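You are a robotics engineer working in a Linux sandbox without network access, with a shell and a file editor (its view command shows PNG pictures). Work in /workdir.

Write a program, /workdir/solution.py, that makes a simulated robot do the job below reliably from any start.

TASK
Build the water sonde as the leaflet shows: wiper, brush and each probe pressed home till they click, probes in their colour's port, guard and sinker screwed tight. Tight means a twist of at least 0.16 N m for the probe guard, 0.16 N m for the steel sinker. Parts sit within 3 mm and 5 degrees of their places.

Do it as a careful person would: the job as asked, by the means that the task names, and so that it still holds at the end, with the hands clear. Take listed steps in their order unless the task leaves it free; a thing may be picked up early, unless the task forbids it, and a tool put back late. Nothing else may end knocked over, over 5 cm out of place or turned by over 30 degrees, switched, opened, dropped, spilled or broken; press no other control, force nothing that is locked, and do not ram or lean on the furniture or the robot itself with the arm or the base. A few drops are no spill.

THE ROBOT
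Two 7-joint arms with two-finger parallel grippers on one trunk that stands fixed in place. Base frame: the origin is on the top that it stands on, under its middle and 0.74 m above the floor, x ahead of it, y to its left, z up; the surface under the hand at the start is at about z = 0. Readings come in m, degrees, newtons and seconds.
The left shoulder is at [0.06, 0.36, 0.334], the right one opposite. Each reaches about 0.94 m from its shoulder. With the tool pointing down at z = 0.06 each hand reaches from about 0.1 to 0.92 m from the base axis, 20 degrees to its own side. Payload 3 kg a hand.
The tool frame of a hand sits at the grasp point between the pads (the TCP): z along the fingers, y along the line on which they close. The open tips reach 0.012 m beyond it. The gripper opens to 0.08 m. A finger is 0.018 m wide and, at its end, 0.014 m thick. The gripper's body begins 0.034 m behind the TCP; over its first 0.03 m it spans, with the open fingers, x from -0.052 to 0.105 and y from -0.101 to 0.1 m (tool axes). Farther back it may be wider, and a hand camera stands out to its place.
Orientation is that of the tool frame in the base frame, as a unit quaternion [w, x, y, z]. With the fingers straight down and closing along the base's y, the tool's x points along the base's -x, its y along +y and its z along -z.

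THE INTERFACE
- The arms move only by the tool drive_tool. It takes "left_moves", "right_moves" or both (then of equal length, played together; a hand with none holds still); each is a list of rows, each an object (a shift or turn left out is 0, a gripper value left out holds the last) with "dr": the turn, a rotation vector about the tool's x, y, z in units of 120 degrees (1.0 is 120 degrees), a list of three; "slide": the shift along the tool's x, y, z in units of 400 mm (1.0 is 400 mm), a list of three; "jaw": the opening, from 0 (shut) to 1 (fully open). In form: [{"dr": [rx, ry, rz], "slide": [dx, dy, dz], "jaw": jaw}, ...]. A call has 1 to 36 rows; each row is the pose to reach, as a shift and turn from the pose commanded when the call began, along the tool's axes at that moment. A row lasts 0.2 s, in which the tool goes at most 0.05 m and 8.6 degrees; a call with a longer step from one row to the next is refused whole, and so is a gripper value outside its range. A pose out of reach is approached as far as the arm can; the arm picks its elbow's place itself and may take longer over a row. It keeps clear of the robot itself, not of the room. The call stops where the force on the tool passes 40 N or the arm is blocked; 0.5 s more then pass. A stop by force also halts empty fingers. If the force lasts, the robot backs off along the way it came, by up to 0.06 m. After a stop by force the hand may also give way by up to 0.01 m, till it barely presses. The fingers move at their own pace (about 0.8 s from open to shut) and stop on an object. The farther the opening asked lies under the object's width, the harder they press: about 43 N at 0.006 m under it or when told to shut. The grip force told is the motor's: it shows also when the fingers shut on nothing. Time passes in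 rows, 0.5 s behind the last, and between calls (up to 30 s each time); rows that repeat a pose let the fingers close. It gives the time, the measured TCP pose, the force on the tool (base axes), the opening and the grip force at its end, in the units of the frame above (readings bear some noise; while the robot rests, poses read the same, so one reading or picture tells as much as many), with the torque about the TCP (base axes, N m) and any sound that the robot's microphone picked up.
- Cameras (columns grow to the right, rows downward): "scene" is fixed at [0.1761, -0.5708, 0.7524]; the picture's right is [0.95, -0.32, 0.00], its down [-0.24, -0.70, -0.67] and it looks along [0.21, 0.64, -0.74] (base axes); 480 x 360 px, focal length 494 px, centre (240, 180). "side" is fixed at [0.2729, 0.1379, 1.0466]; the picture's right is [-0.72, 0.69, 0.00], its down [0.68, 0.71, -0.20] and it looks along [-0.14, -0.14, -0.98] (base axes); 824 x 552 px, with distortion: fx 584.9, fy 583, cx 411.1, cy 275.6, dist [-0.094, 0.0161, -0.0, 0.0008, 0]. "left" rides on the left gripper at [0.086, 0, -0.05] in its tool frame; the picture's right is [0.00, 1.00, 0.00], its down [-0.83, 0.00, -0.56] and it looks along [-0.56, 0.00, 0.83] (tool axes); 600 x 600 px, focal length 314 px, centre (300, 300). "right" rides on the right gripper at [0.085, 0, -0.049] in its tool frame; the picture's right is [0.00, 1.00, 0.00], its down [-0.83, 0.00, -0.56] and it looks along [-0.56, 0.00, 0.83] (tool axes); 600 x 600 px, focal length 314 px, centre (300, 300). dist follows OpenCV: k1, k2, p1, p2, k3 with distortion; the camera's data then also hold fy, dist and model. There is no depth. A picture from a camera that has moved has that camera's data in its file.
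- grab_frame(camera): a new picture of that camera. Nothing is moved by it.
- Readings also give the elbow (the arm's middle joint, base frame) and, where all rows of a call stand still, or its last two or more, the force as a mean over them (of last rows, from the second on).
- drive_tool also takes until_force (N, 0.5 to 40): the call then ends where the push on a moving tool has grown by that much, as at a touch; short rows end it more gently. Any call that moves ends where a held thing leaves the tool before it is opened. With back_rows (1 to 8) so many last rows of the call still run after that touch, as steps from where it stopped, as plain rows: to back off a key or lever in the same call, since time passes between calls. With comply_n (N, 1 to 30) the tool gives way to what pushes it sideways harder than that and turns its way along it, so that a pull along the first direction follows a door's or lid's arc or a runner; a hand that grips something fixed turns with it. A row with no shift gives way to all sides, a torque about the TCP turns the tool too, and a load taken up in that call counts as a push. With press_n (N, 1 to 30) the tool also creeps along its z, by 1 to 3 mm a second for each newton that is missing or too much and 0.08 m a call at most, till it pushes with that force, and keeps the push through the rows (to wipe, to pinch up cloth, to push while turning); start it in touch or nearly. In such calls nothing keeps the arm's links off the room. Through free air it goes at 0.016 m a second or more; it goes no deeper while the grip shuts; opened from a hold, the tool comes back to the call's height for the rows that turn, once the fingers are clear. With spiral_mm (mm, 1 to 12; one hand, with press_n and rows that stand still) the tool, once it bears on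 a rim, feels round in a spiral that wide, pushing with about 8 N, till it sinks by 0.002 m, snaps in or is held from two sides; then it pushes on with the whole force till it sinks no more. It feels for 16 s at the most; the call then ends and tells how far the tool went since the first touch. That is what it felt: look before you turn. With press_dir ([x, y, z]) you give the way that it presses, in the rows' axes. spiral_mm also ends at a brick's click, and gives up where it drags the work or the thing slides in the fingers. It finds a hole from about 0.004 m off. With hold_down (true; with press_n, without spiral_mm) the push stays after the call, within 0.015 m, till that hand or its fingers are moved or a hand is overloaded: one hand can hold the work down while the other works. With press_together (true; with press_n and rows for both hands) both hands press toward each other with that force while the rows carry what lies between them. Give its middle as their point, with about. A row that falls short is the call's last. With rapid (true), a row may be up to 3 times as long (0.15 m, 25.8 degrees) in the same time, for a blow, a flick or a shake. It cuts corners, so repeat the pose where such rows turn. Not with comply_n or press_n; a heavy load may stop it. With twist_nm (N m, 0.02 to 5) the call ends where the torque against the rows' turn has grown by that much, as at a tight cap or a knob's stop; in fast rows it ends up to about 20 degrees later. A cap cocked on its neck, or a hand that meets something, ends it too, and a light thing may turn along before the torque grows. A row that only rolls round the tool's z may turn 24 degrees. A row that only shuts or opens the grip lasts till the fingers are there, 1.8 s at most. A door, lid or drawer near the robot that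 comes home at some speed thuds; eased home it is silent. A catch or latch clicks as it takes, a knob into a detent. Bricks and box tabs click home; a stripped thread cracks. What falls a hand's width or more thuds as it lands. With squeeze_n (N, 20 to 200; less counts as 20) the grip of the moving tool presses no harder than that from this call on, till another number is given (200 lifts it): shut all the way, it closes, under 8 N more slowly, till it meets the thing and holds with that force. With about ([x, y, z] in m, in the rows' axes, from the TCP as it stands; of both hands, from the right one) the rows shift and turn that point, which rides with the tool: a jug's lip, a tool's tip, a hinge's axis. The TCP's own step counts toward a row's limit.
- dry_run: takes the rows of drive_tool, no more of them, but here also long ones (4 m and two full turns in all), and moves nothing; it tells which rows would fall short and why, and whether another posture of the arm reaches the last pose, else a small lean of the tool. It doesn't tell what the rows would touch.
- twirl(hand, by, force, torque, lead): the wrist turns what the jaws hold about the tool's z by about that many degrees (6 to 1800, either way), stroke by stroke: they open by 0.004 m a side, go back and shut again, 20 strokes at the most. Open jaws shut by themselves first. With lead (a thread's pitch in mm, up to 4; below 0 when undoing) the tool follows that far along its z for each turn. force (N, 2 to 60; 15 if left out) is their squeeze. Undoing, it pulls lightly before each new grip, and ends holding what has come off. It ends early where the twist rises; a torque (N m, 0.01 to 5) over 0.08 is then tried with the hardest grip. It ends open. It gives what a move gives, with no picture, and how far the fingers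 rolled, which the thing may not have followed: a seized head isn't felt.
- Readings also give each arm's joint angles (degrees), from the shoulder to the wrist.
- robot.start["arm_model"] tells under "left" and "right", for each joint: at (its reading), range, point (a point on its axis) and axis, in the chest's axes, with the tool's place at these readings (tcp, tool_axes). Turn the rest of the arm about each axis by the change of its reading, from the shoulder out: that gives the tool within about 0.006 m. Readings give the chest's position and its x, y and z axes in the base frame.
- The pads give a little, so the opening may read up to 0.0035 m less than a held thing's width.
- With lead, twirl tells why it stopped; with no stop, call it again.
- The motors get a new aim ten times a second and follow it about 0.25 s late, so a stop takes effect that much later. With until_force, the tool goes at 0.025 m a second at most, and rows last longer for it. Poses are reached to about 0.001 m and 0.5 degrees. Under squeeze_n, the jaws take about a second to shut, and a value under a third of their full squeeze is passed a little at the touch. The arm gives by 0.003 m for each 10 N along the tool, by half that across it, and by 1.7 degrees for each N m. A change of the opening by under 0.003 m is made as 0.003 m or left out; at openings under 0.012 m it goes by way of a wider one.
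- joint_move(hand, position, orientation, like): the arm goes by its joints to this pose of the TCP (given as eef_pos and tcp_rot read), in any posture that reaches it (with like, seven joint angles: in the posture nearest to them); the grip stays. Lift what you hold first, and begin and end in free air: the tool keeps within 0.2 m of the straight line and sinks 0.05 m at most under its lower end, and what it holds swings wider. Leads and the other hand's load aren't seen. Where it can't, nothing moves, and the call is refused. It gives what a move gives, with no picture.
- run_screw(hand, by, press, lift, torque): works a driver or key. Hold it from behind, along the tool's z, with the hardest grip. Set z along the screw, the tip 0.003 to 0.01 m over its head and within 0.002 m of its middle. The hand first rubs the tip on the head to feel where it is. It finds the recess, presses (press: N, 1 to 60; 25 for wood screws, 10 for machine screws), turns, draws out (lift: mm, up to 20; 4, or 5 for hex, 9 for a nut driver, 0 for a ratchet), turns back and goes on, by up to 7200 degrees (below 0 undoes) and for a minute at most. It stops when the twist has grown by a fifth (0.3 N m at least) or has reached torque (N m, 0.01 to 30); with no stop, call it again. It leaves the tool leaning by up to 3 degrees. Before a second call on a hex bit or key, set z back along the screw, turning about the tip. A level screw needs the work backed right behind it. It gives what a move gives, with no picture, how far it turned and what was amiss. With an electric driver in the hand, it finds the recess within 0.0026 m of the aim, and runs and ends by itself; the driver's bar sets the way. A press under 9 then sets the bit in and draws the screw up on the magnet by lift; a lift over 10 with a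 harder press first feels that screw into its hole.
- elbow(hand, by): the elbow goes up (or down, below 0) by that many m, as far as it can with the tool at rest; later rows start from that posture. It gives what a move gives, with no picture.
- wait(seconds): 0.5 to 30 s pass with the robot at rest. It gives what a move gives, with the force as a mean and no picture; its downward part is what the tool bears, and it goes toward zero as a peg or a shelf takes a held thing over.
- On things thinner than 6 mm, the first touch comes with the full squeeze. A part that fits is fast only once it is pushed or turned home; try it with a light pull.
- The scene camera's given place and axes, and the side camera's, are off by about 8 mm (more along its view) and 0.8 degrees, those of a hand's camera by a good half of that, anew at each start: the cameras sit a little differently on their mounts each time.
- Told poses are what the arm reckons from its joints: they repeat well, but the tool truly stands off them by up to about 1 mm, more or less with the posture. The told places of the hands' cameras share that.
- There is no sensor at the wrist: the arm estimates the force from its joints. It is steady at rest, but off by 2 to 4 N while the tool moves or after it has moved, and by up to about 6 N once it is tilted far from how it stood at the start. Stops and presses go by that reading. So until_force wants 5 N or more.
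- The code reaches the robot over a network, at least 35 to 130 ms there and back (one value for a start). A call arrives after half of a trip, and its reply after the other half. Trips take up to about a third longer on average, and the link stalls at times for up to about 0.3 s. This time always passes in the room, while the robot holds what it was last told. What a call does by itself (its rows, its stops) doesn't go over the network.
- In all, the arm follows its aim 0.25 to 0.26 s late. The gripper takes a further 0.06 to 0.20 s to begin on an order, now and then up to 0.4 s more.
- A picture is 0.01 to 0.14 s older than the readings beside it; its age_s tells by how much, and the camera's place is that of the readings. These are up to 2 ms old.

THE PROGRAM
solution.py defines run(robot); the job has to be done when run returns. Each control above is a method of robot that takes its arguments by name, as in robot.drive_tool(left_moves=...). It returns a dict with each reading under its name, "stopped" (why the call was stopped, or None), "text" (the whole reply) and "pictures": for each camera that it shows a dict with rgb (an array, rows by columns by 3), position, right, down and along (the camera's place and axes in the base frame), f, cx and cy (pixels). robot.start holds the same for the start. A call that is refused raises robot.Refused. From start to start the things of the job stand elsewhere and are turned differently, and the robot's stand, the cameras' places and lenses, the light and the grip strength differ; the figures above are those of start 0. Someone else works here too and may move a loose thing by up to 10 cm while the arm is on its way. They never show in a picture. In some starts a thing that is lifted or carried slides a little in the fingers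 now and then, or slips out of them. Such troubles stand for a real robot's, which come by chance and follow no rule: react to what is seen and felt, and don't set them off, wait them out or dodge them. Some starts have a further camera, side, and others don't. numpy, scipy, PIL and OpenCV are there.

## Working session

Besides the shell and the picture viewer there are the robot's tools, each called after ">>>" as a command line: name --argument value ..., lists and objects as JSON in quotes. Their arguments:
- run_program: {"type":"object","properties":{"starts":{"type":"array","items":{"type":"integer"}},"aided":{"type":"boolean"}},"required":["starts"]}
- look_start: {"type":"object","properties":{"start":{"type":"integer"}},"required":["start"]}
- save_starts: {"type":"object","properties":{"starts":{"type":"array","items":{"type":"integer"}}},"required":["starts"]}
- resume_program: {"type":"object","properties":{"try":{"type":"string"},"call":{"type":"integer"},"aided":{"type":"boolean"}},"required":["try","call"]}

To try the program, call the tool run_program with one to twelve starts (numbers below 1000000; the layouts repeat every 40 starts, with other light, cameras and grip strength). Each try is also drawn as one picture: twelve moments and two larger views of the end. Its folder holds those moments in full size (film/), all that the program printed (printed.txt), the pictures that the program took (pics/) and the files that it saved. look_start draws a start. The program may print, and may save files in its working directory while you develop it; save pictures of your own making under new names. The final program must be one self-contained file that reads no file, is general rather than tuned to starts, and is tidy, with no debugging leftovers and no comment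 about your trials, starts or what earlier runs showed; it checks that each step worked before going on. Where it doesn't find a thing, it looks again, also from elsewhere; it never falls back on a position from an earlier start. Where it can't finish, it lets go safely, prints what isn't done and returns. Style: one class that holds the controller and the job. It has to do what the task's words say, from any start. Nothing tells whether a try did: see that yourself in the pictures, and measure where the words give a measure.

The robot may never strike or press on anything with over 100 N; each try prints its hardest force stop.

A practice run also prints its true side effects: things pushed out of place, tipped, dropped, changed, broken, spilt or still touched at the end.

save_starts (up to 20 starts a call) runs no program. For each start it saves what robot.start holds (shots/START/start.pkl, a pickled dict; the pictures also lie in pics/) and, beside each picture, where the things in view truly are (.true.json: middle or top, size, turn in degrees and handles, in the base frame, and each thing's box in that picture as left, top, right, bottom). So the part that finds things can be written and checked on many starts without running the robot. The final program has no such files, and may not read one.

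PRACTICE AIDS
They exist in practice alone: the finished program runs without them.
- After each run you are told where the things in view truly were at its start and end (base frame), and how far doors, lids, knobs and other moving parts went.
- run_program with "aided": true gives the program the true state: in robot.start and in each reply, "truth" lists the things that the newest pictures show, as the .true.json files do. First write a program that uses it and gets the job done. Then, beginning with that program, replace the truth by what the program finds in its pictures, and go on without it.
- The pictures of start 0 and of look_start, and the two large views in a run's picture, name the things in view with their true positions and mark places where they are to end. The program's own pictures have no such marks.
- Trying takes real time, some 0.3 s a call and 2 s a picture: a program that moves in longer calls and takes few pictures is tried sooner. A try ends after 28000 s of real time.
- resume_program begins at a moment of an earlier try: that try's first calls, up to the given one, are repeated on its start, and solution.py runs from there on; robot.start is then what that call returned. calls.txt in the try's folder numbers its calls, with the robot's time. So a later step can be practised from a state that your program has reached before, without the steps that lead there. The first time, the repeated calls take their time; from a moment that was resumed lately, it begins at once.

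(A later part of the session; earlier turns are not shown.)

View /tmp/m.png

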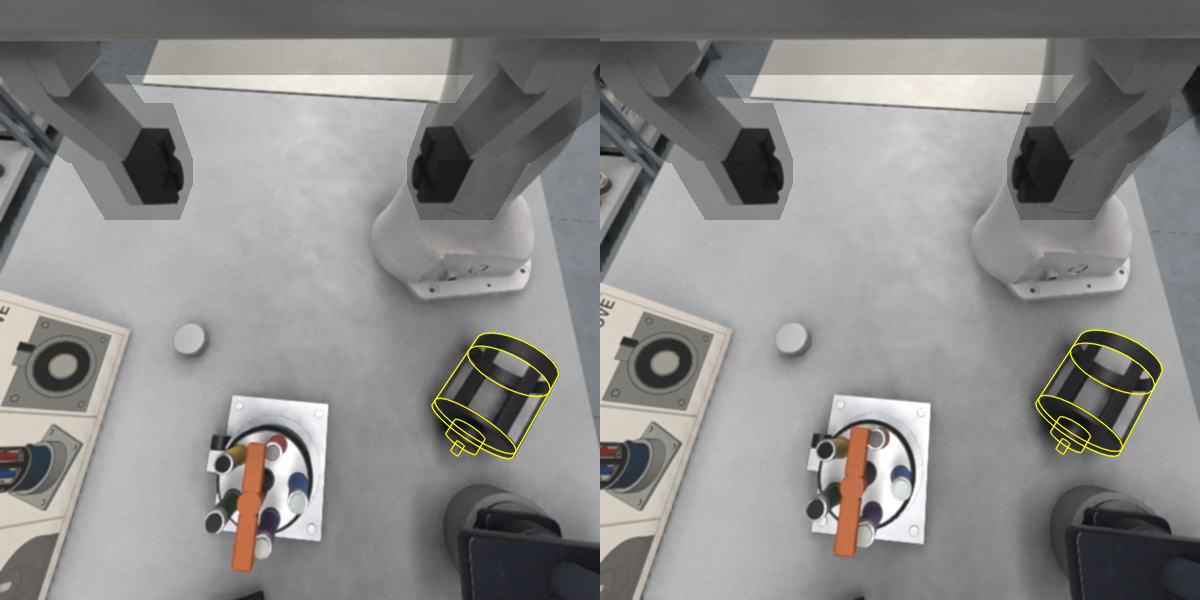

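```bash
cd /workdir; grep -n "behind" src/see.py; wc -l src/*.py; cat mk.sh
```

```text
54:        """Where the view shows a colour: 1 for yes, -1 for no and 0 behind the fingers.
261:        behind = -0.1 if MODELS[name].cue in HUES else 0.03
262:        return (self.distance(points, (name, "rack", *hollow)) > 0) & (points[:, X] > behind) | name.endswith("ring")
  234 src/head.py
  694 src/job.py
  270 src/move.py
  350 src/see.py
 1548 total
#!/bin/bash
# mk.sh [dev [extra python line]]
cd /workdir
cat src/head.py src/move.py src/see.py src/job.py > solution.py
if [ "$1" = dev ]; then cat dev/harness.py >> solution.py; echo "$2" >> solution.py; fi
python -c "import solution" && wc -l solution.py; rm -rf __pycache__
```

```bash
cd /workdir; cat src/head.py
```

```text
"""Builds the water sonde: wiper, five probes, brush, guard and sinker, in the leaflet's order.

The hand cameras find every thing by matching a model of it, and calibrate themselves on the
sonde's port rings. Each part is looked at again just before it is taken and while it is held,
is seated by touch, and is checked by its click, its height or its twist.
Poses are 4x4 matrices in the base frame; lengths are in metres and angles in degrees.
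"""

import itertools
from contextlib import suppress
from operator import itemgetter
from types import SimpleNamespace as Record

import cv2
import numpy as np
from numpy.linalg import inv, norm
from scipy.optimize import least_squares, linear_sum_assignment, minimize
from scipy.spatial.transform import Rotation, Slerp

X, Y, Z = range(3)
first = itemgetter(0)


def shift(x=0.0, y=0.0, z=0.0):
    pose = np.eye(4)
    pose[:3, 3] = x, y, z
    return pose


def turn(axis, degrees):
    """The rotation about X, Y or Z; an array of angles gives an array of rotations."""
    angle = np.radians(degrees)
    i, j = (axis + 1) % 3, (axis + 2) % 3
    pose = np.zeros(np.shape(angle) + (4, 4)) + np.eye(4)
    pose[..., i, i] = pose[..., j, j] = np.cos(angle)
    pose[..., j, i], pose[..., i, j] = np.sin(angle), -np.sin(angle)
    return pose


def motion(vector):
    """The pose made of a shift and a rotation vector in radians."""
    pose = shift(*vector[:3])
    pose[:3, :3] = cv2.Rodrigues(np.array(vector[3:], float))[0]
    return pose


def spin_of(pose):
    return Rotation.from_matrix(pose[:3, :3]).as_rotvec(degrees=True)


def place(pose, points):
    return np.asarray(points) @ pose[:3, :3].T + pose[:3, 3]


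def bearing(vector):
    return np.degrees(np.arctan2(vector[1], vector[0]))


def wrap(degrees, middle=0.0):
    return (degrees - middle + 180) % 360 - 180 + middle


def pointing(position, yaw, tilt=0.0):
    """A tool pose with the fingers down, tipped by tilt away from the hand's camera."""
    return shift(*position) @ turn(Z, yaw) @ turn(Y, 180 - tilt)


def apart(pose, other):
    """How far one pose is from another, as a length and an angle."""
    change = inv(pose) @ other
    return norm(change[:3, 3]), norm(spin_of(change))


def piece(bottom, top, radius, weight=0.0, half=None, at=(0, 0)):
    """An upright prism with rounded corners. Its weight tells how it looks: above 0 it shows
    the thing's cue, below 0 it does not, 0 leaves that open, and None is never drawn."""
    half = np.array(half or (radius, radius))
    angles = np.radians(np.arange(7.5, 360, 15))
    around = np.c_[np.cos(angles), np.sin(angles)]
    rim = np.sign(around) * (half - radius) + radius * around + at
    corners = np.vstack([np.c_[rim, np.full(len(rim), z)] for z in (bottom, top)])
    return Record(bottom=bottom, top=top, radius=radius, half=half, at=at, weight=weight, corners=corners)


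def box_skin(low, high, spacing=0.014):
    """Points spread over the faces of a box."""
    axes = map(np.linspace, low, high, (np.subtract(high, low) / spacing).astype(int) + 2)
    points = np.array(list(itertools.product(*axes)))
    return points[(np.isclose(points, low) | np.isclose(points, high)).any(axis=1)]


def finger_skin(outline):
    """Points spread over a stretch of a finger that has this outline in the tool's y and z."""
    edges = np.linspace(outline, np.roll(outline, 1, axis=0), 4, endpoint=False).reshape(-1, 2)
    return np.array([(x, y, z) for x in (-0.009, 0, 0.009) for y, z in edges])


def corners_of(pieces):
    return np.vstack([p.corners for p in pieces])


def resting(pieces, attitude):
    """The pose of a thing that lies on the top in this attitude, with its middle over the origin."""
    middle, corners = place(attitude, (0, 0, pieces[-1].top / 2)), place(attitude, corners_of(pieces))
    return shift(*-middle[:2], -corners[:, Z].min()) @ attitude


def slant(tool):
    """How far a tool is from pointing straight down."""
    return np.degrees(np.arccos(np.clip(-tool[Z, Z], -1, 1)))


# The robot. The left arm is the mirror image of the right one; each forearm bulges to one side at the wrist.
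SHOULDERS = {"left": np.array([0.06, 0.36, 0.334]), "right": np.array([0.06, -0.36, 0.334])}
MIRROR = {"left": np.array([-1, 1, -1, 1, -1, 1, -1]), "right": np.ones(7)}
UPPER_ARM, FOREARM, WRIST = np.array([[0.0825, 0, 0.316], [-0.0825, 0, 0.384], [-0.088, 0, 0.207]])
LIMITS = np.array([[-164, 164], [-99, 99], [-164, 164], [6, 174], [-164, 164], [-33, 179], [-209, 119]])
BULGE = {"left": -0.078, "right": 0.078}
PARKED = np.array([35, -40, -57, 115, -33, 88, 0])
STROKE = {"left": (95, -190), "right": (-190, 95)}
FULL_OPENING, HIGH = 0.08, 0.45
FINGER = [finger_skin([(0, 0.012), (0.015, 0.012), (0.015, -0.006), (0, -0.006)]),
          finger_skin([(0.008, -0.006), (0.016, -0.006), (0.027, -0.022), (0.013, -0.022)]),
          finger_skin([(0.013, -0.022), (0.027, -0.022), (0.027, -0.036), (0.006, -0.036), (0.006, -0.029)])]
PALM = box_skin((-1, -0.101, -0.11), (1, 0.101, -0.034), (0.5, 0.01, 0.01))
PALM[:, X] *= 0.011 - 0.2 * PALM[:, Z]
PALM = np.vstack([PALM, box_skin((-0.053, -0.018, -0.096), (-0.032, 0.018, -0.049)),
                  box_skin((0.075, -0.022, -0.095), (0.106, 0.022, -0.046)),
                  box_skin((0.035, -0.01, -0.105), (0.07, 0.01, -0.075)),
                  box_skin((-0.036, -0.088, -0.15), (0.036, 0.088, -0.11), 0.03),
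                  box_skin((-0.042, -0.042, -0.28), (0.042, 0.042, -0.15), 0.04)])
FIXTURES = [(shift(), [piece(0, 0.05, 0.048), piece(0.04, 0.1, 0.005, half=(0.07, 0.028)),
                       piece(0, 1.2, 0.01, half=(0.035, 0.025))])]
FIXTURES += [(shift(*shoulder[:2]), [piece(0, 0.42, 0.075), piece(0, 0.02, 0.02, half=(0.09, 0.095), at=(-0.06, 0))])
             for shoulder in SHOULDERS.values()]
BERTH = [piece(0, 0.42, 0.08), piece(0, 0.16, 0.095), piece(0, 0.04, 0.04, half=(0.11, 0.115), at=(-0.06, 0))]
KEEP_OUT = {hand: FIXTURES[:1] + [(shift(*shoulder[:2]), BERTH) for shoulder in SHOULDERS.values()]
            + [(shift(*SHOULDERS[idle][:2]) @ turn(Z, PARKED[0] * MIRROR[idle][0]),
                [piece(0, 0.5, 0.085, half=(0.085, 0.155))])]
            for hand, idle in itertools.permutations(SHOULDERS)}

# The job. A part's origin is the middle of its foot, and z is up once it is built in.
HUES = {"red": (2, 0.3), "yellow": (42, 0.25), "green": (133, 0.12), "blue": (224, 0.3), "purple": (272, 0.12),
        "orange": (18, 0.35)}
COLOURS = ("red", "yellow", "green", "blue", "purple")
PLATE, COLLAR, HEAD, PORT_CIRCLE, RACK_FOOT, RACK_TOP, THREAD_TURNS = 0.006, 0.035, 0.105, 0.029, 0.010, 0.022, 3
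RACK_CELLS = np.array([(x, y, RACK_FOOT) for x in (-0.05, 0, 0.05) for y in (-0.025, 0.025)])
UPRIGHT = np.eye(4)


def grip(height, width, spins=range(0, 360, 15), cost=0.0, aside=(0, 0), slack=0.016, rough=False, skew=0):
    """A place to hold a part, on its axis or aside of it, and the turns of the fingers that suit it.
    A rough grip only serves to move the part to a better place. With a skew, the fingers close at that angle
    to the square way, and so turn a lying part into line; with 90 they take it by its two ends."""
    return Record(point=np.array([*aside, height]), width=width, opening=min(width + slack, FULL_OPENING),
                  spins=spins, cost=cost, rough=rough, skew=skew)


def rod_grips(width, heights):
    """Rough grips, square and skewed, on a rod that lies close to other things."""
    return [grip(height, width, cost=2, rough=True) for height in heights] + [
        grip(height, width, (0, 180), 2 + abs(skew) / 15, slack=slack, rough=True, skew=skew)
        for height in heights for angle, slack in ((25, 0.02), (45, 0.035)) for skew in (angle, -angle)]


def part(cue, pieces, attitudes, grips, home, entry, lead=0.0, symmetry=0, stand=0.0):
    """attitudes: the ways it can lie, first on its side; home: height of its foot when built in; entry: how
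    far above that it meets its seat; lead: its thread's pitch; symmetry: 0 if it is round."""
    rests = [shift(z=stand)] + [resting(pieces, attitude) for attitude in attitudes]
    return Record(cue=cue, pieces=pieces, rests=rests, grips=grips, home=home, entry=entry,
                  lead=lead, symmetry=symmetry)


PARTS = {"wiper": part(
    "edges", [piece(0, 0.012, 0.004), piece(0.012, 0.074, 0.0075, 1), piece(0.074, 0.084, 0.003, 0.01)],
    [turn(Y, 90)], [grip(0.062, 0.015), grip(0.070, 0.015, cost=1)] + rod_grips(0.015, (0.026, 0.043, 0.06)),
    0.093, 0.012, stand=RACK_FOOT)}
PARTS.update({f"{colour} probe": part(
    colour, [piece(0, 0.012, 0.004, -1), piece(0.012, 0.020, 0.007, -1), piece(0.020, 0.064, 0.007, 1),
             piece(0.064, 0.071, 0.007, -1), piece(0.071, 0.074, 0.0055, -1)],
    [turn(Y, 90)], [grip(0.056, 0.014), grip(0.066, 0.014, cost=1)]
    + rod_grips(0.014, (0.024, 0.04, 0.058))
    + [grip(0.037, 0.074, (0, 180), 5 + 200 * abs(y), (0, y), rough=True, skew=skew)
       for y in (0, 0.006, -0.006, 0.009, -0.009) for skew in (90, -90)],
    0.093, 0.012, stand=RACK_FOOT)
    for colour in COLOURS})
RACKED = tuple(PARTS)
SLEEVES = {name: ((0.012, 0.0075), (0.074, 0.003)) if name == "wiper" else ((0.02, 0.007), (0.064, 0.007))
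           for name in RACKED}
PARTS["brush"] = part(
    "orange", [piece(0, 0.006, 0.001, -1, (0.011, 0.004), (x, 0)) for x in (-0.022, 0.022)]
    + [piece(0.006, 0.015, 0.001, 1, (0.034, 0.006)), piece(0.001, 0.0155, 0.007, 1)],
    [turn(X, 90), turn(X, 180)],
    [grip(0.0145, 0.014, (0, 180)), grip(0.0145, 0.068, (90, 270), 2), grip(0.008, 0.068, (90, 270), 2, rough=True)]
    + [grip(height, 0.013, (0, 180), 3 + abs(skew) / 20, (x, 0), 0.016 + abs(skew) / 1100, True, skew)
       for height in (0.0145, 0.006) for x in (-0.022, 0, 0.022) for skew in (0, 25, -25, 45, -45, 60, -60)],
    0.168, 0.009, symmetry=180)
BRISTLES = np.array([(side * x, 0, 0.002) for side in (1, -1) for x in (0.016, 0.021, 0.026)])
PARTS["guard"] = part(
    "dark", [piece(0, 0.020, 0.0425, 0.7), piece(0.020, 0.095, 0.0425, 0.25), piece(0.095, 0.101, 0.0425, 1),
             piece(0.101, 0.119, 0.016, 2), piece(0.119, 0.131, 0.004)],
    [turn(Y, 90), turn(Y, 143)],
    [grip(0.118, 0.0315)], 0.0955, 0.0095, lead=0.0015)
RIM_GRIPS = [grip(0.004, 0.004, (0, 180), 0, (0, y), 0.022, True) for y in (-0.04, 0.04)]
BAR = np.array([(0.04, y, z) for y in (-0.005, 0, 0.005) for z in np.linspace(0.025, 0.09, 12)])
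PARTS["sinker"] = part(
    "edges", [piece(0, 0.02, 0.021, 1), piece(0, 0, 0.021, 1), piece(0.02, 0.02, 0.021, 1),
              piece(0.022, 0.022, 0.019, 1)],
    [turn(Y, 90), turn(Y, 180)],
    [grip(0.016, 0.042), grip(0.022, 0.042, cost=1.5), grip(0.007, 0.042, rough=True)], 0.214, 0.0125, lead=0.00125)
DELIVERED = {"guard": 1, "brush": 0, "sinker": 0}

MODELS = dict(PARTS)
MODELS.update({f"{colour} ring": Record(
    cue=colour, pieces=[piece(0, 0.0001, 0.008, 1), piece(0.0001, 0.0002, 0.005, -1)],
    rests=[shift(z=HEAD)], symmetry=0) for colour in COLOURS})
MODELS["sonde"] = Record(pieces=[piece(0, PLATE, 0.001, half=(0.06, 0.07)), piece(PLATE, COLLAR, 0.05),
                                 piece(PLATE, COLLAR, 0.002, None, (0.012, 0.018), (0.057, -0.007)),
                                 piece(COLLAR, HEAD, 0.039)])
MODELS["rack"] = Record(pieces=[piece(0, RACK_TOP, 0.001, half=(0.075, 0.05))])
MODELS["leaflet"] = Record(
    cue="cream", pieces=[piece(0, 0.305, 0.001, 1, (0.002, 0.21))], rests=[turn(Y, 30)], symmetry=360)
MODELS["easel"] = Record(pieces=[piece(0, 0.05 * k, 0.001, None, (0.195 - 0.029 * k, 0.21)) for k in range(1, 6)])
MODELS["next job"] = Record(pieces=[piece(0, 0.11, 0.001, None, (0.12, 0.35), (0.04, 0.76)),
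                                    piece(0, 0.27, 0.001, None, (0.2, 0.3), (0.42, 0.81))])

SURVEY = {"left": (0.22, 0.0), "right": (-0.5, -0.26, -0.02)}
CALIBRATION = ((0, 0.25, 0.0), (80, 0.17, 0.01), (0, 0.17, -0.02), (-85, 0.24, 0.03), (-170, 0.18, 0.0))
TAPS = [(0, 0)] + [(way * 0.001 * along, 0.0017 * across) for along, across in (
    (2, 0), (1, 1), (1, -1), (4, 0), (3, 1), (3, -1), (6, 0), (5, 1), (5, -1)) for way in (-1, 1)]
TILTS = [sign * tilt for tilt in (12, 25, 35, 45, 55, 67, 80, 92, 110, 130, 140, 152, 165) for sign in (1, -1)] + [0]
SKIM = 0.0015
TIGHT, PROOF_ANGLE = 0.16, 40
HOVER, ATTEMPTS, WORKSPACE, SEEN, EASY, WORST = 0.05, 10, 0.48, 0.2, 9, 18
```

```bash
cd /workdir; cat src/move.py
```

```text
class SondeBuilder:
    """Drives one arm at a time, with the other one parked, and builds the sonde with it."""

    def __init__(self, robot):
        self.robot, self.reply = robot, robot.start
        self.troubles = (RuntimeError, ValueError, cv2.error, robot.Refused)
        self.hand = self.held = None
        self.clicked, self.bumps, self.setbacks = False, 0, 0
        self.things, self.built, self.waiting, self.lost = {}, [], [], set()
        self.seats, self.ports, self.casts, self.failures, self.refused, self.cage_grips = {}, {}, {}, [], [], []
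        self.rests = {name: [model.rests[DELIVERED.get(name, 0)]] for name, model in PARTS.items()}
        self.corrections = {hand: np.eye(4) for hand in SHOULDERS}
        self.mounts = {hand: inv(self.tool(hand)) @ self.told_camera(robot.start["pictures"][hand])
                       for hand in SHOULDERS}

    def read(self, name, hand=None):
        return np.array(self.reply[f"{hand or self.hand}_{name}"])

    def tool(self, hand=None):
        pose = shift(*self.read("eef_pos", hand))
        pose[:3, :3] = Rotation.from_quat(np.roll(self.read("tcp_rot", hand), -1)).as_matrix()
        return pose

    # ---------------------------------------------------------------- the arm and its room

    @staticmethod
    def links(hand, joints):
        """The poses of the elbow, the wrist and the tool for one set of joint readings or many."""
        q = (joints * MIRROR[hand]).T
        elbow = shift(*SHOULDERS[hand]) @ turn(Z, q[0]) @ turn(Y, q[1]) @ turn(Z, q[2]) @ shift(*UPPER_ARM)
        wrist = elbow @ turn(Y, q[3]) @ shift(*FOREARM) @ turn(Z, q[4])
        return elbow, wrist, wrist @ turn(Y, q[5]) @ shift(*WRIST) @ turn(Z, q[6])

    @staticmethod
    def postures(hand, tool):
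        """The joint readings that put the tool at this pose, for every few degrees of the last joint."""
        q7 = np.arange(*LIMITS[6], 3.0) * MIRROR[hand][6]
        wrist = tool @ turn(Z, -q7) @ shift(*-WRIST)
        reach = np.einsum("nji,nj->in", wrist[:, :3, :3], wrist[:, :3, 3] - SHOULDERS[hand])
        upper, fore, found = norm(UPPER_ARM), norm(FOREARM), []
        with np.errstate(invalid="ignore"):
            bend = np.arccos((norm(reach, axis=0) ** 2 - upper ** 2 - fore ** 2) / (2 * upper * fore))
            q4 = np.degrees(bend) + bearing(UPPER_ARM[[Z, X]]) - bearing(FOREARM[[Z, X]])
            chord = (turn(Y, -q4)[:, :3, :3] @ UPPER_ARM + FOREARM).T
            swing = np.degrees(np.arccos(chord[Z] / np.hypot(reach[X], reach[Z])))
            for side, lean in itertools.product((1, -1), repeat=2):
                q6 = side * swing - bearing(reach[[Z, X]])
                q5 = bearing(chord) - bearing(np.einsum("nij,jn->in", turn(Y, q6)[:, :3, :3], reach))
                arm = wrist @ turn(Y, -q6) @ turn(Z, -q5) @ turn(Y, -q4)
                q2 = lean * np.degrees(np.arccos(arm[:, Z, Z]))
                q1, q3 = bearing(lean * arm[:, :2, Z].T), bearing((-lean * arm[:, Z, X], lean * arm[:, Z, Y]))
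                found.append(np.column_stack([q1, q2, q3, q4, q5, q6, q7]))
            joints = wrap(np.vstack(found) * MIRROR[hand], LIMITS.mean(axis=1))
            return joints[((joints > LIMITS[:, 0] + 3) & (joints < LIMITS[:, 1] - 3)).all(axis=1)]

    def wrist_room(self, hand, joints, fixtures=()):
        """How far the bulky wrist is from things and from the top, in each of these postures."""
        _, wrist, tool = self.links(hand, np.atleast_2d(joints))
        humps = np.vstack([wrist, wrist @ shift(y=BULGE[hand]), tool @ shift(z=-0.16), tool @ shift(z=-0.25)])[:, :3, 3]
        return np.minimum(self.distance(humps, fixtures=fixtures), humps[:, Z]).reshape(4, -1).min(axis=0) - 0.052

    def strain(self, hand, joints):
        """How awkward postures are: near limits, twisted, with a low elbow, or near things or the other arm."""
        margins = np.minimum(joints - LIMITS[:, 0], LIMITS[:, 1] - joints)
        elbow, wrist, _ = np.array(self.links(hand, joints))[..., :3, 3]
        gap = self.wrist_room(hand, joints, FIXTURES)
        room = self.distance(np.linspace(elbow, wrist, 5).reshape(-1, 3), fixtures=KEEP_OUT[hand])
        room = np.minimum(room.reshape(5, -1).min(axis=0), wrist[:, Z])
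        berth = norm(np.maximum(wrist - SHOULDERS[hand] * (1, -1, 1), (-1, -1, 0)), axis=1)
        return ((np.maximum(20 - margins, 0) ** 2).sum(axis=1) / 100 + (np.maximum(0.09 - room, 0) / 0.015) ** 2
                + (joints[:, 0] / 150) ** 2 + (joints[:, 2] / 70) ** 2 + (joints[:, 4] / 80) ** 4
                + (np.maximum(20 - joints[:, 5], 0) / 10) ** 2 + 3 * (0.66 - elbow[:, Z])
                + (np.maximum(0.255 - berth, 0) / 0.02) ** 2 + (np.maximum(0.025 - gap, 0) / 0.005) ** 2)

    def posture(self, hand, tool):
        """The easiest way to hold the tool at this pose, as (strain, joint readings).
        The arm picks its elbow's place itself, so the postures round that one must keep off things as well."""
        joints = self.postures(hand, tool)
        if not len(joints):
            return np.inf, None
        strains = self.strain(hand, joints)
        best = joints[strains.argmin()]
        gap = self.wrist_room(hand, joints[norm(joints - best, axis=1) < 45]).min()
        return strains.min() + (max(0.012 - gap, 0) / 0.005) ** 2, best

    def posture_near(self, tool, joints):
        found = self.postures(self.hand, tool)
        if not len(found):
            raise RuntimeError("a pose is out of reach")
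        return found[norm(found - joints, axis=1).argmin()]

    @staticmethod
    def fingers(gap):
        return [(points + [0, gap / 2, 0]) * [1, side, 1] for points in FINGER for side in (1, -1)]

    def body(self, gap):
        """Points on the hand and on what it holds, in the tool's frame."""
        load = [place(inv(self.held.pose), corners_of(PARTS[self.held.name].pieces))] if self.held else []
        return np.vstack([PALM] + self.fingers(gap) + load)

    @staticmethod
    def distance_to(solids, points):
        """For each point, the distance to the nearest of the (pose, pieces); 0.2 at most."""
        nearest = np.full(len(points), 0.2)
        for pose, pieces in solids:
            local = place(inv(pose), points)
            near = np.abs(local[:, :2]).max(axis=1) < 0.15 + max((p.half + np.abs(p.at)).max() for p in pieces)
            x, y, z = local[near].T
            for p in pieces:
                dx, dy = np.abs([x - p.at[X], y - p.at[Y]]) - p.half[:, None] + p.radius
                side = np.hypot(np.maximum(dx, 0), np.maximum(dy, 0)) - p.radius
                end = np.maximum(p.bottom - z, z - p.top)
                nearest[near] = np.minimum(nearest[near], np.hypot(np.maximum(side, 0), np.maximum(end, 0)))
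        return nearest

    def distance(self, points, skip=(), fixtures=FIXTURES):
        things = [(pose, MODELS[name].pieces) for name, pose in self.things.items() if name not in skip]
        return self.distance_to(things + list(fixtures), points)

    # ---------------------------------------------------------------- moving

    def moves(self, changes, opening=None):
        """The working hand's rows for changes that are each a shift and a rotation vector in the tool's axes."""
        rows = [{"slide": [float(v) / 0.4 for v in row[:3]], "dr": [float(v) / 120 for v in row[3:]]}
                for row in changes]
        if opening is not None:
            rows[0]["jaw"] = float(min(opening / FULL_OPENING, 1))
        return {f"{self.hand}_moves": rows}

    def drive(self, changes, opening=None, **options):
        """Plays rows and returns why the robot stopped, if it did."""
        self.reply = self.robot.drive_tool(**self.moves(changes, opening), **options)
        self.clicked |= any(sound in str(self.reply.get("heard")) for sound in ("snap", "click"))
        if self.held and opening is None and not self.holds(self.held.grip):
            raise RuntimeError("it slipped out of the fingers")
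        return self.reply["stopped"]

    def holds(self, hold):
        gap = self.read("finger_gap")
        return gap > 0.001 and abs(gap - hold.width) < 0.0045

    def set_jaws(self, opening):
        self.drive(np.zeros((1, 6)), opening)

    def change_to(self, pose):
        change = inv(self.tool()) @ pose
        return np.r_[change[:3, 3], spin_of(change)]

    def follow(self, *legs, opening=None):
        """Moves through free air along lists of poses, with a short rest at the end of each."""
        path, last = [], self.tool()
        for leg in legs:
            poses = np.array([last, *leg])
            steps = [max(np.divide(apart(a, b), (0.044, 7.5))) + 1e-6 for a, b in zip(poses, poses[1:])]
            marks = np.r_[0, np.cumsum(steps)]
            stops = np.linspace(0, marks[-1], int(marks[-1]) + 2)[1:]
            rows = np.tile(np.eye(4), (len(stops), 1, 1))
            rows[:, :3, :3] = Slerp(marks, Rotation.from_matrix(poses[:, :3, :3]))(stops).as_matrix()
            rows[:, :3, 3] = np.column_stack([np.interp(stops, marks, poses[:, axis, 3]) for axis in range(3)])
            path += [*rows] + [poses[-1]] * int(len(rows) > 1 and leg is not legs[-1])
            last = poses[-1]
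        for start in range(0, len(path), 22):
            changes = [self.change_to(pose) for pose in path[start:start + 22]]
            if norm(changes[0][:3]) > 0.0495 or norm(changes[0][3:]) > 8.5:
                return False
            stopped = self.drive(changes, opening)
            if stopped:
                self.bumps += 1
                raise RuntimeError(stopped)
        return max(np.divide(apart(self.tool(), last), (0.004, 2))) < 1

    def rise(self, height):
        if self.tool()[Z, 3] < height - 0.005:
            self.follow([shift(z=height - self.tool()[Z, 3]) @ self.tool()])

    def perch(self, tool):
        """The pose nearest to this one that is high above everything and well clear of the robot."""
        shoulder, wrist = SHOULDERS[self.hand][:2], place(tool, (0, 0, -0.15))[:2]
        span = norm(wrist - shoulder)
        x, y = shoulder + (wrist - shoulder) * np.clip(span, 0.36, 0.48) / span
        return shift(max(x, 0.25) - wrist[X], y - wrist[Y], HIGH - tool[Z, 3]) @ tool

    def swing(self, joints):
        """Moves by the joints, high above everything."""
        self.follow([shift(z=max(HIGH - 0.08 - self.tool()[Z, 3], 0)) @ self.tool(), self.perch(self.tool())])
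        tool = self.links(self.hand, joints)[2]
        rotation = np.roll(Rotation.from_matrix(tool[:3, :3]).as_quat(), 1)
        self.reply = self.robot.joint_move(hand=self.hand, position=tool[:3, 3].tolist(),
                                           orientation=rotation.tolist(), like=np.float64(joints).tolist())

    def relax(self):
        """Brings the elbow back up when it has drifted into an awkward posture."""
        now = self.read("joint angles")
        strain, joints = self.posture(self.hand, self.tool())
        if self.strain(self.hand, now[None])[0] > strain + 0.8:
            rise = np.diff(self.links(self.hand, np.array([now, joints]))[0][:, Z, 3])[0]
            if rise > 0.005:
                self.reply = self.robot.elbow(hand=self.hand, by=float(rise))

    def use(self, hand):
        """Makes this the working hand and parks the other one."""
        if hand != self.hand:
            self.hand = next(other for other in SHOULDERS if other != hand)
            self.swing(PARKED)
            self.hand = hand

    def route(self, target, joints):
        """Up, across as the joints would go but high enough to clear everything, and down."""
        across = self.links(self.hand, np.linspace(self.read("joint angles"), joints, 24))[2]
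        across[0], across[-1] = self.tool(), target
        body = self.body(max(self.read("finger_gap"), 0.03))
        for height in np.arange(across[:, Z, 3].min(), 0.7, 0.02):
            across[:, Z, 3] = np.maximum(across[:, Z, 3], height)
            points = np.vstack([place(pose, body) for pose in across])
            if min(points[:, Z].min() - 0.02, self.distance(points, fixtures=()).min()) > 0.016:
                break
        return across[:1], across[1:], [target]

    def can_follow(self, poses):
        changes = np.array([self.change_to(pose) for pose in poses])
        for last, spin in zip(changes[:, 3:], changes[1:, 3:]):
            if norm(spin - last) > 180:
                spin -= 360 * spin / norm(spin)
        return "fall short" not in self.robot.dry_run(**self.moves(changes))["text"]

    def travel(self, target, opening=None, depth=0.0):
        """Goes over everything to the target, in a posture from which the tool can sink by depth."""
        lowest = shift(z=-depth) @ target
        joints = self.posture(self.hand, lowest)[1]
        if joints is not None:
            self.relax()
            twisted = np.abs(joints - self.read("joint angles"))[[2, 4]].max() > 50
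            for by_joints in (twisted, not twisted):
                with suppress(self.robot.Refused):
                    if by_joints:
                        self.swing(self.posture_near(self.perch(target), joints))
                    legs = self.route(target, self.posture_near(target, joints))
                    if self.can_follow([*np.vstack(legs), lowest]) and self.follow(*legs, opening=opening):
                        if self.wrist_room(self.hand, self.posture_near(lowest, self.read("joint angles"))) > 0.008:
                            return
        self.failures.append((self.hand, lowest))
        raise RuntimeError("a pose is out of reach")

    def reach(self, target, force=7):
        """Moves slowly straight to the target or until something is touched, and tells whether it was."""
        change = self.change_to(target)
        count = min(int(max(norm(change[:3]) / 0.004, norm(change[3:]) / 4)) + 1, 36)
        touched = self.drive(np.linspace(0, change, count + 1)[1:], until_force=force)
        if "out of reach" in self.reply["text"]:
            raise RuntimeError("a pose is out of reach")
        return bool(touched)

    def lower(self, depth, force=7):
        return self.reach(shift(z=-depth) @ self.tool(), force)

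    def press(self, force, rows, **options):
        """Pushes down with this force. The arm gives outward under a load, so it aims a little inward."""
        inward = (SHOULDERS[self.hand] - self.tool()[:3, 3])[:2]
        way = np.r_[0.13 * inward / norm(inward), -1] @ self.tool()[:3, :3]
        self.drive(np.zeros((rows, 6)), press_n=force, press_dir=(way / norm(way)).tolist(), **options)

    def roll(self, degrees, lead=0.0):
        """Turns the tool about its z. Along a thread it follows the lead and ends where the twist rises.
        Returns how far it went and whether it was stopped."""
        rows = np.linspace(0, [0, 0, lead * degrees / 360, 0, 0, degrees], int(abs(degrees) / 23) + 2)[1:]
        before = self.tool()
        stopped = self.drive(rows, twist_nm=2.5 * TIGHT) if lead else self.drive(rows)
        return wrap(bearing((inv(before) @ self.tool())[:2, X]), degrees / 2), stopped
```

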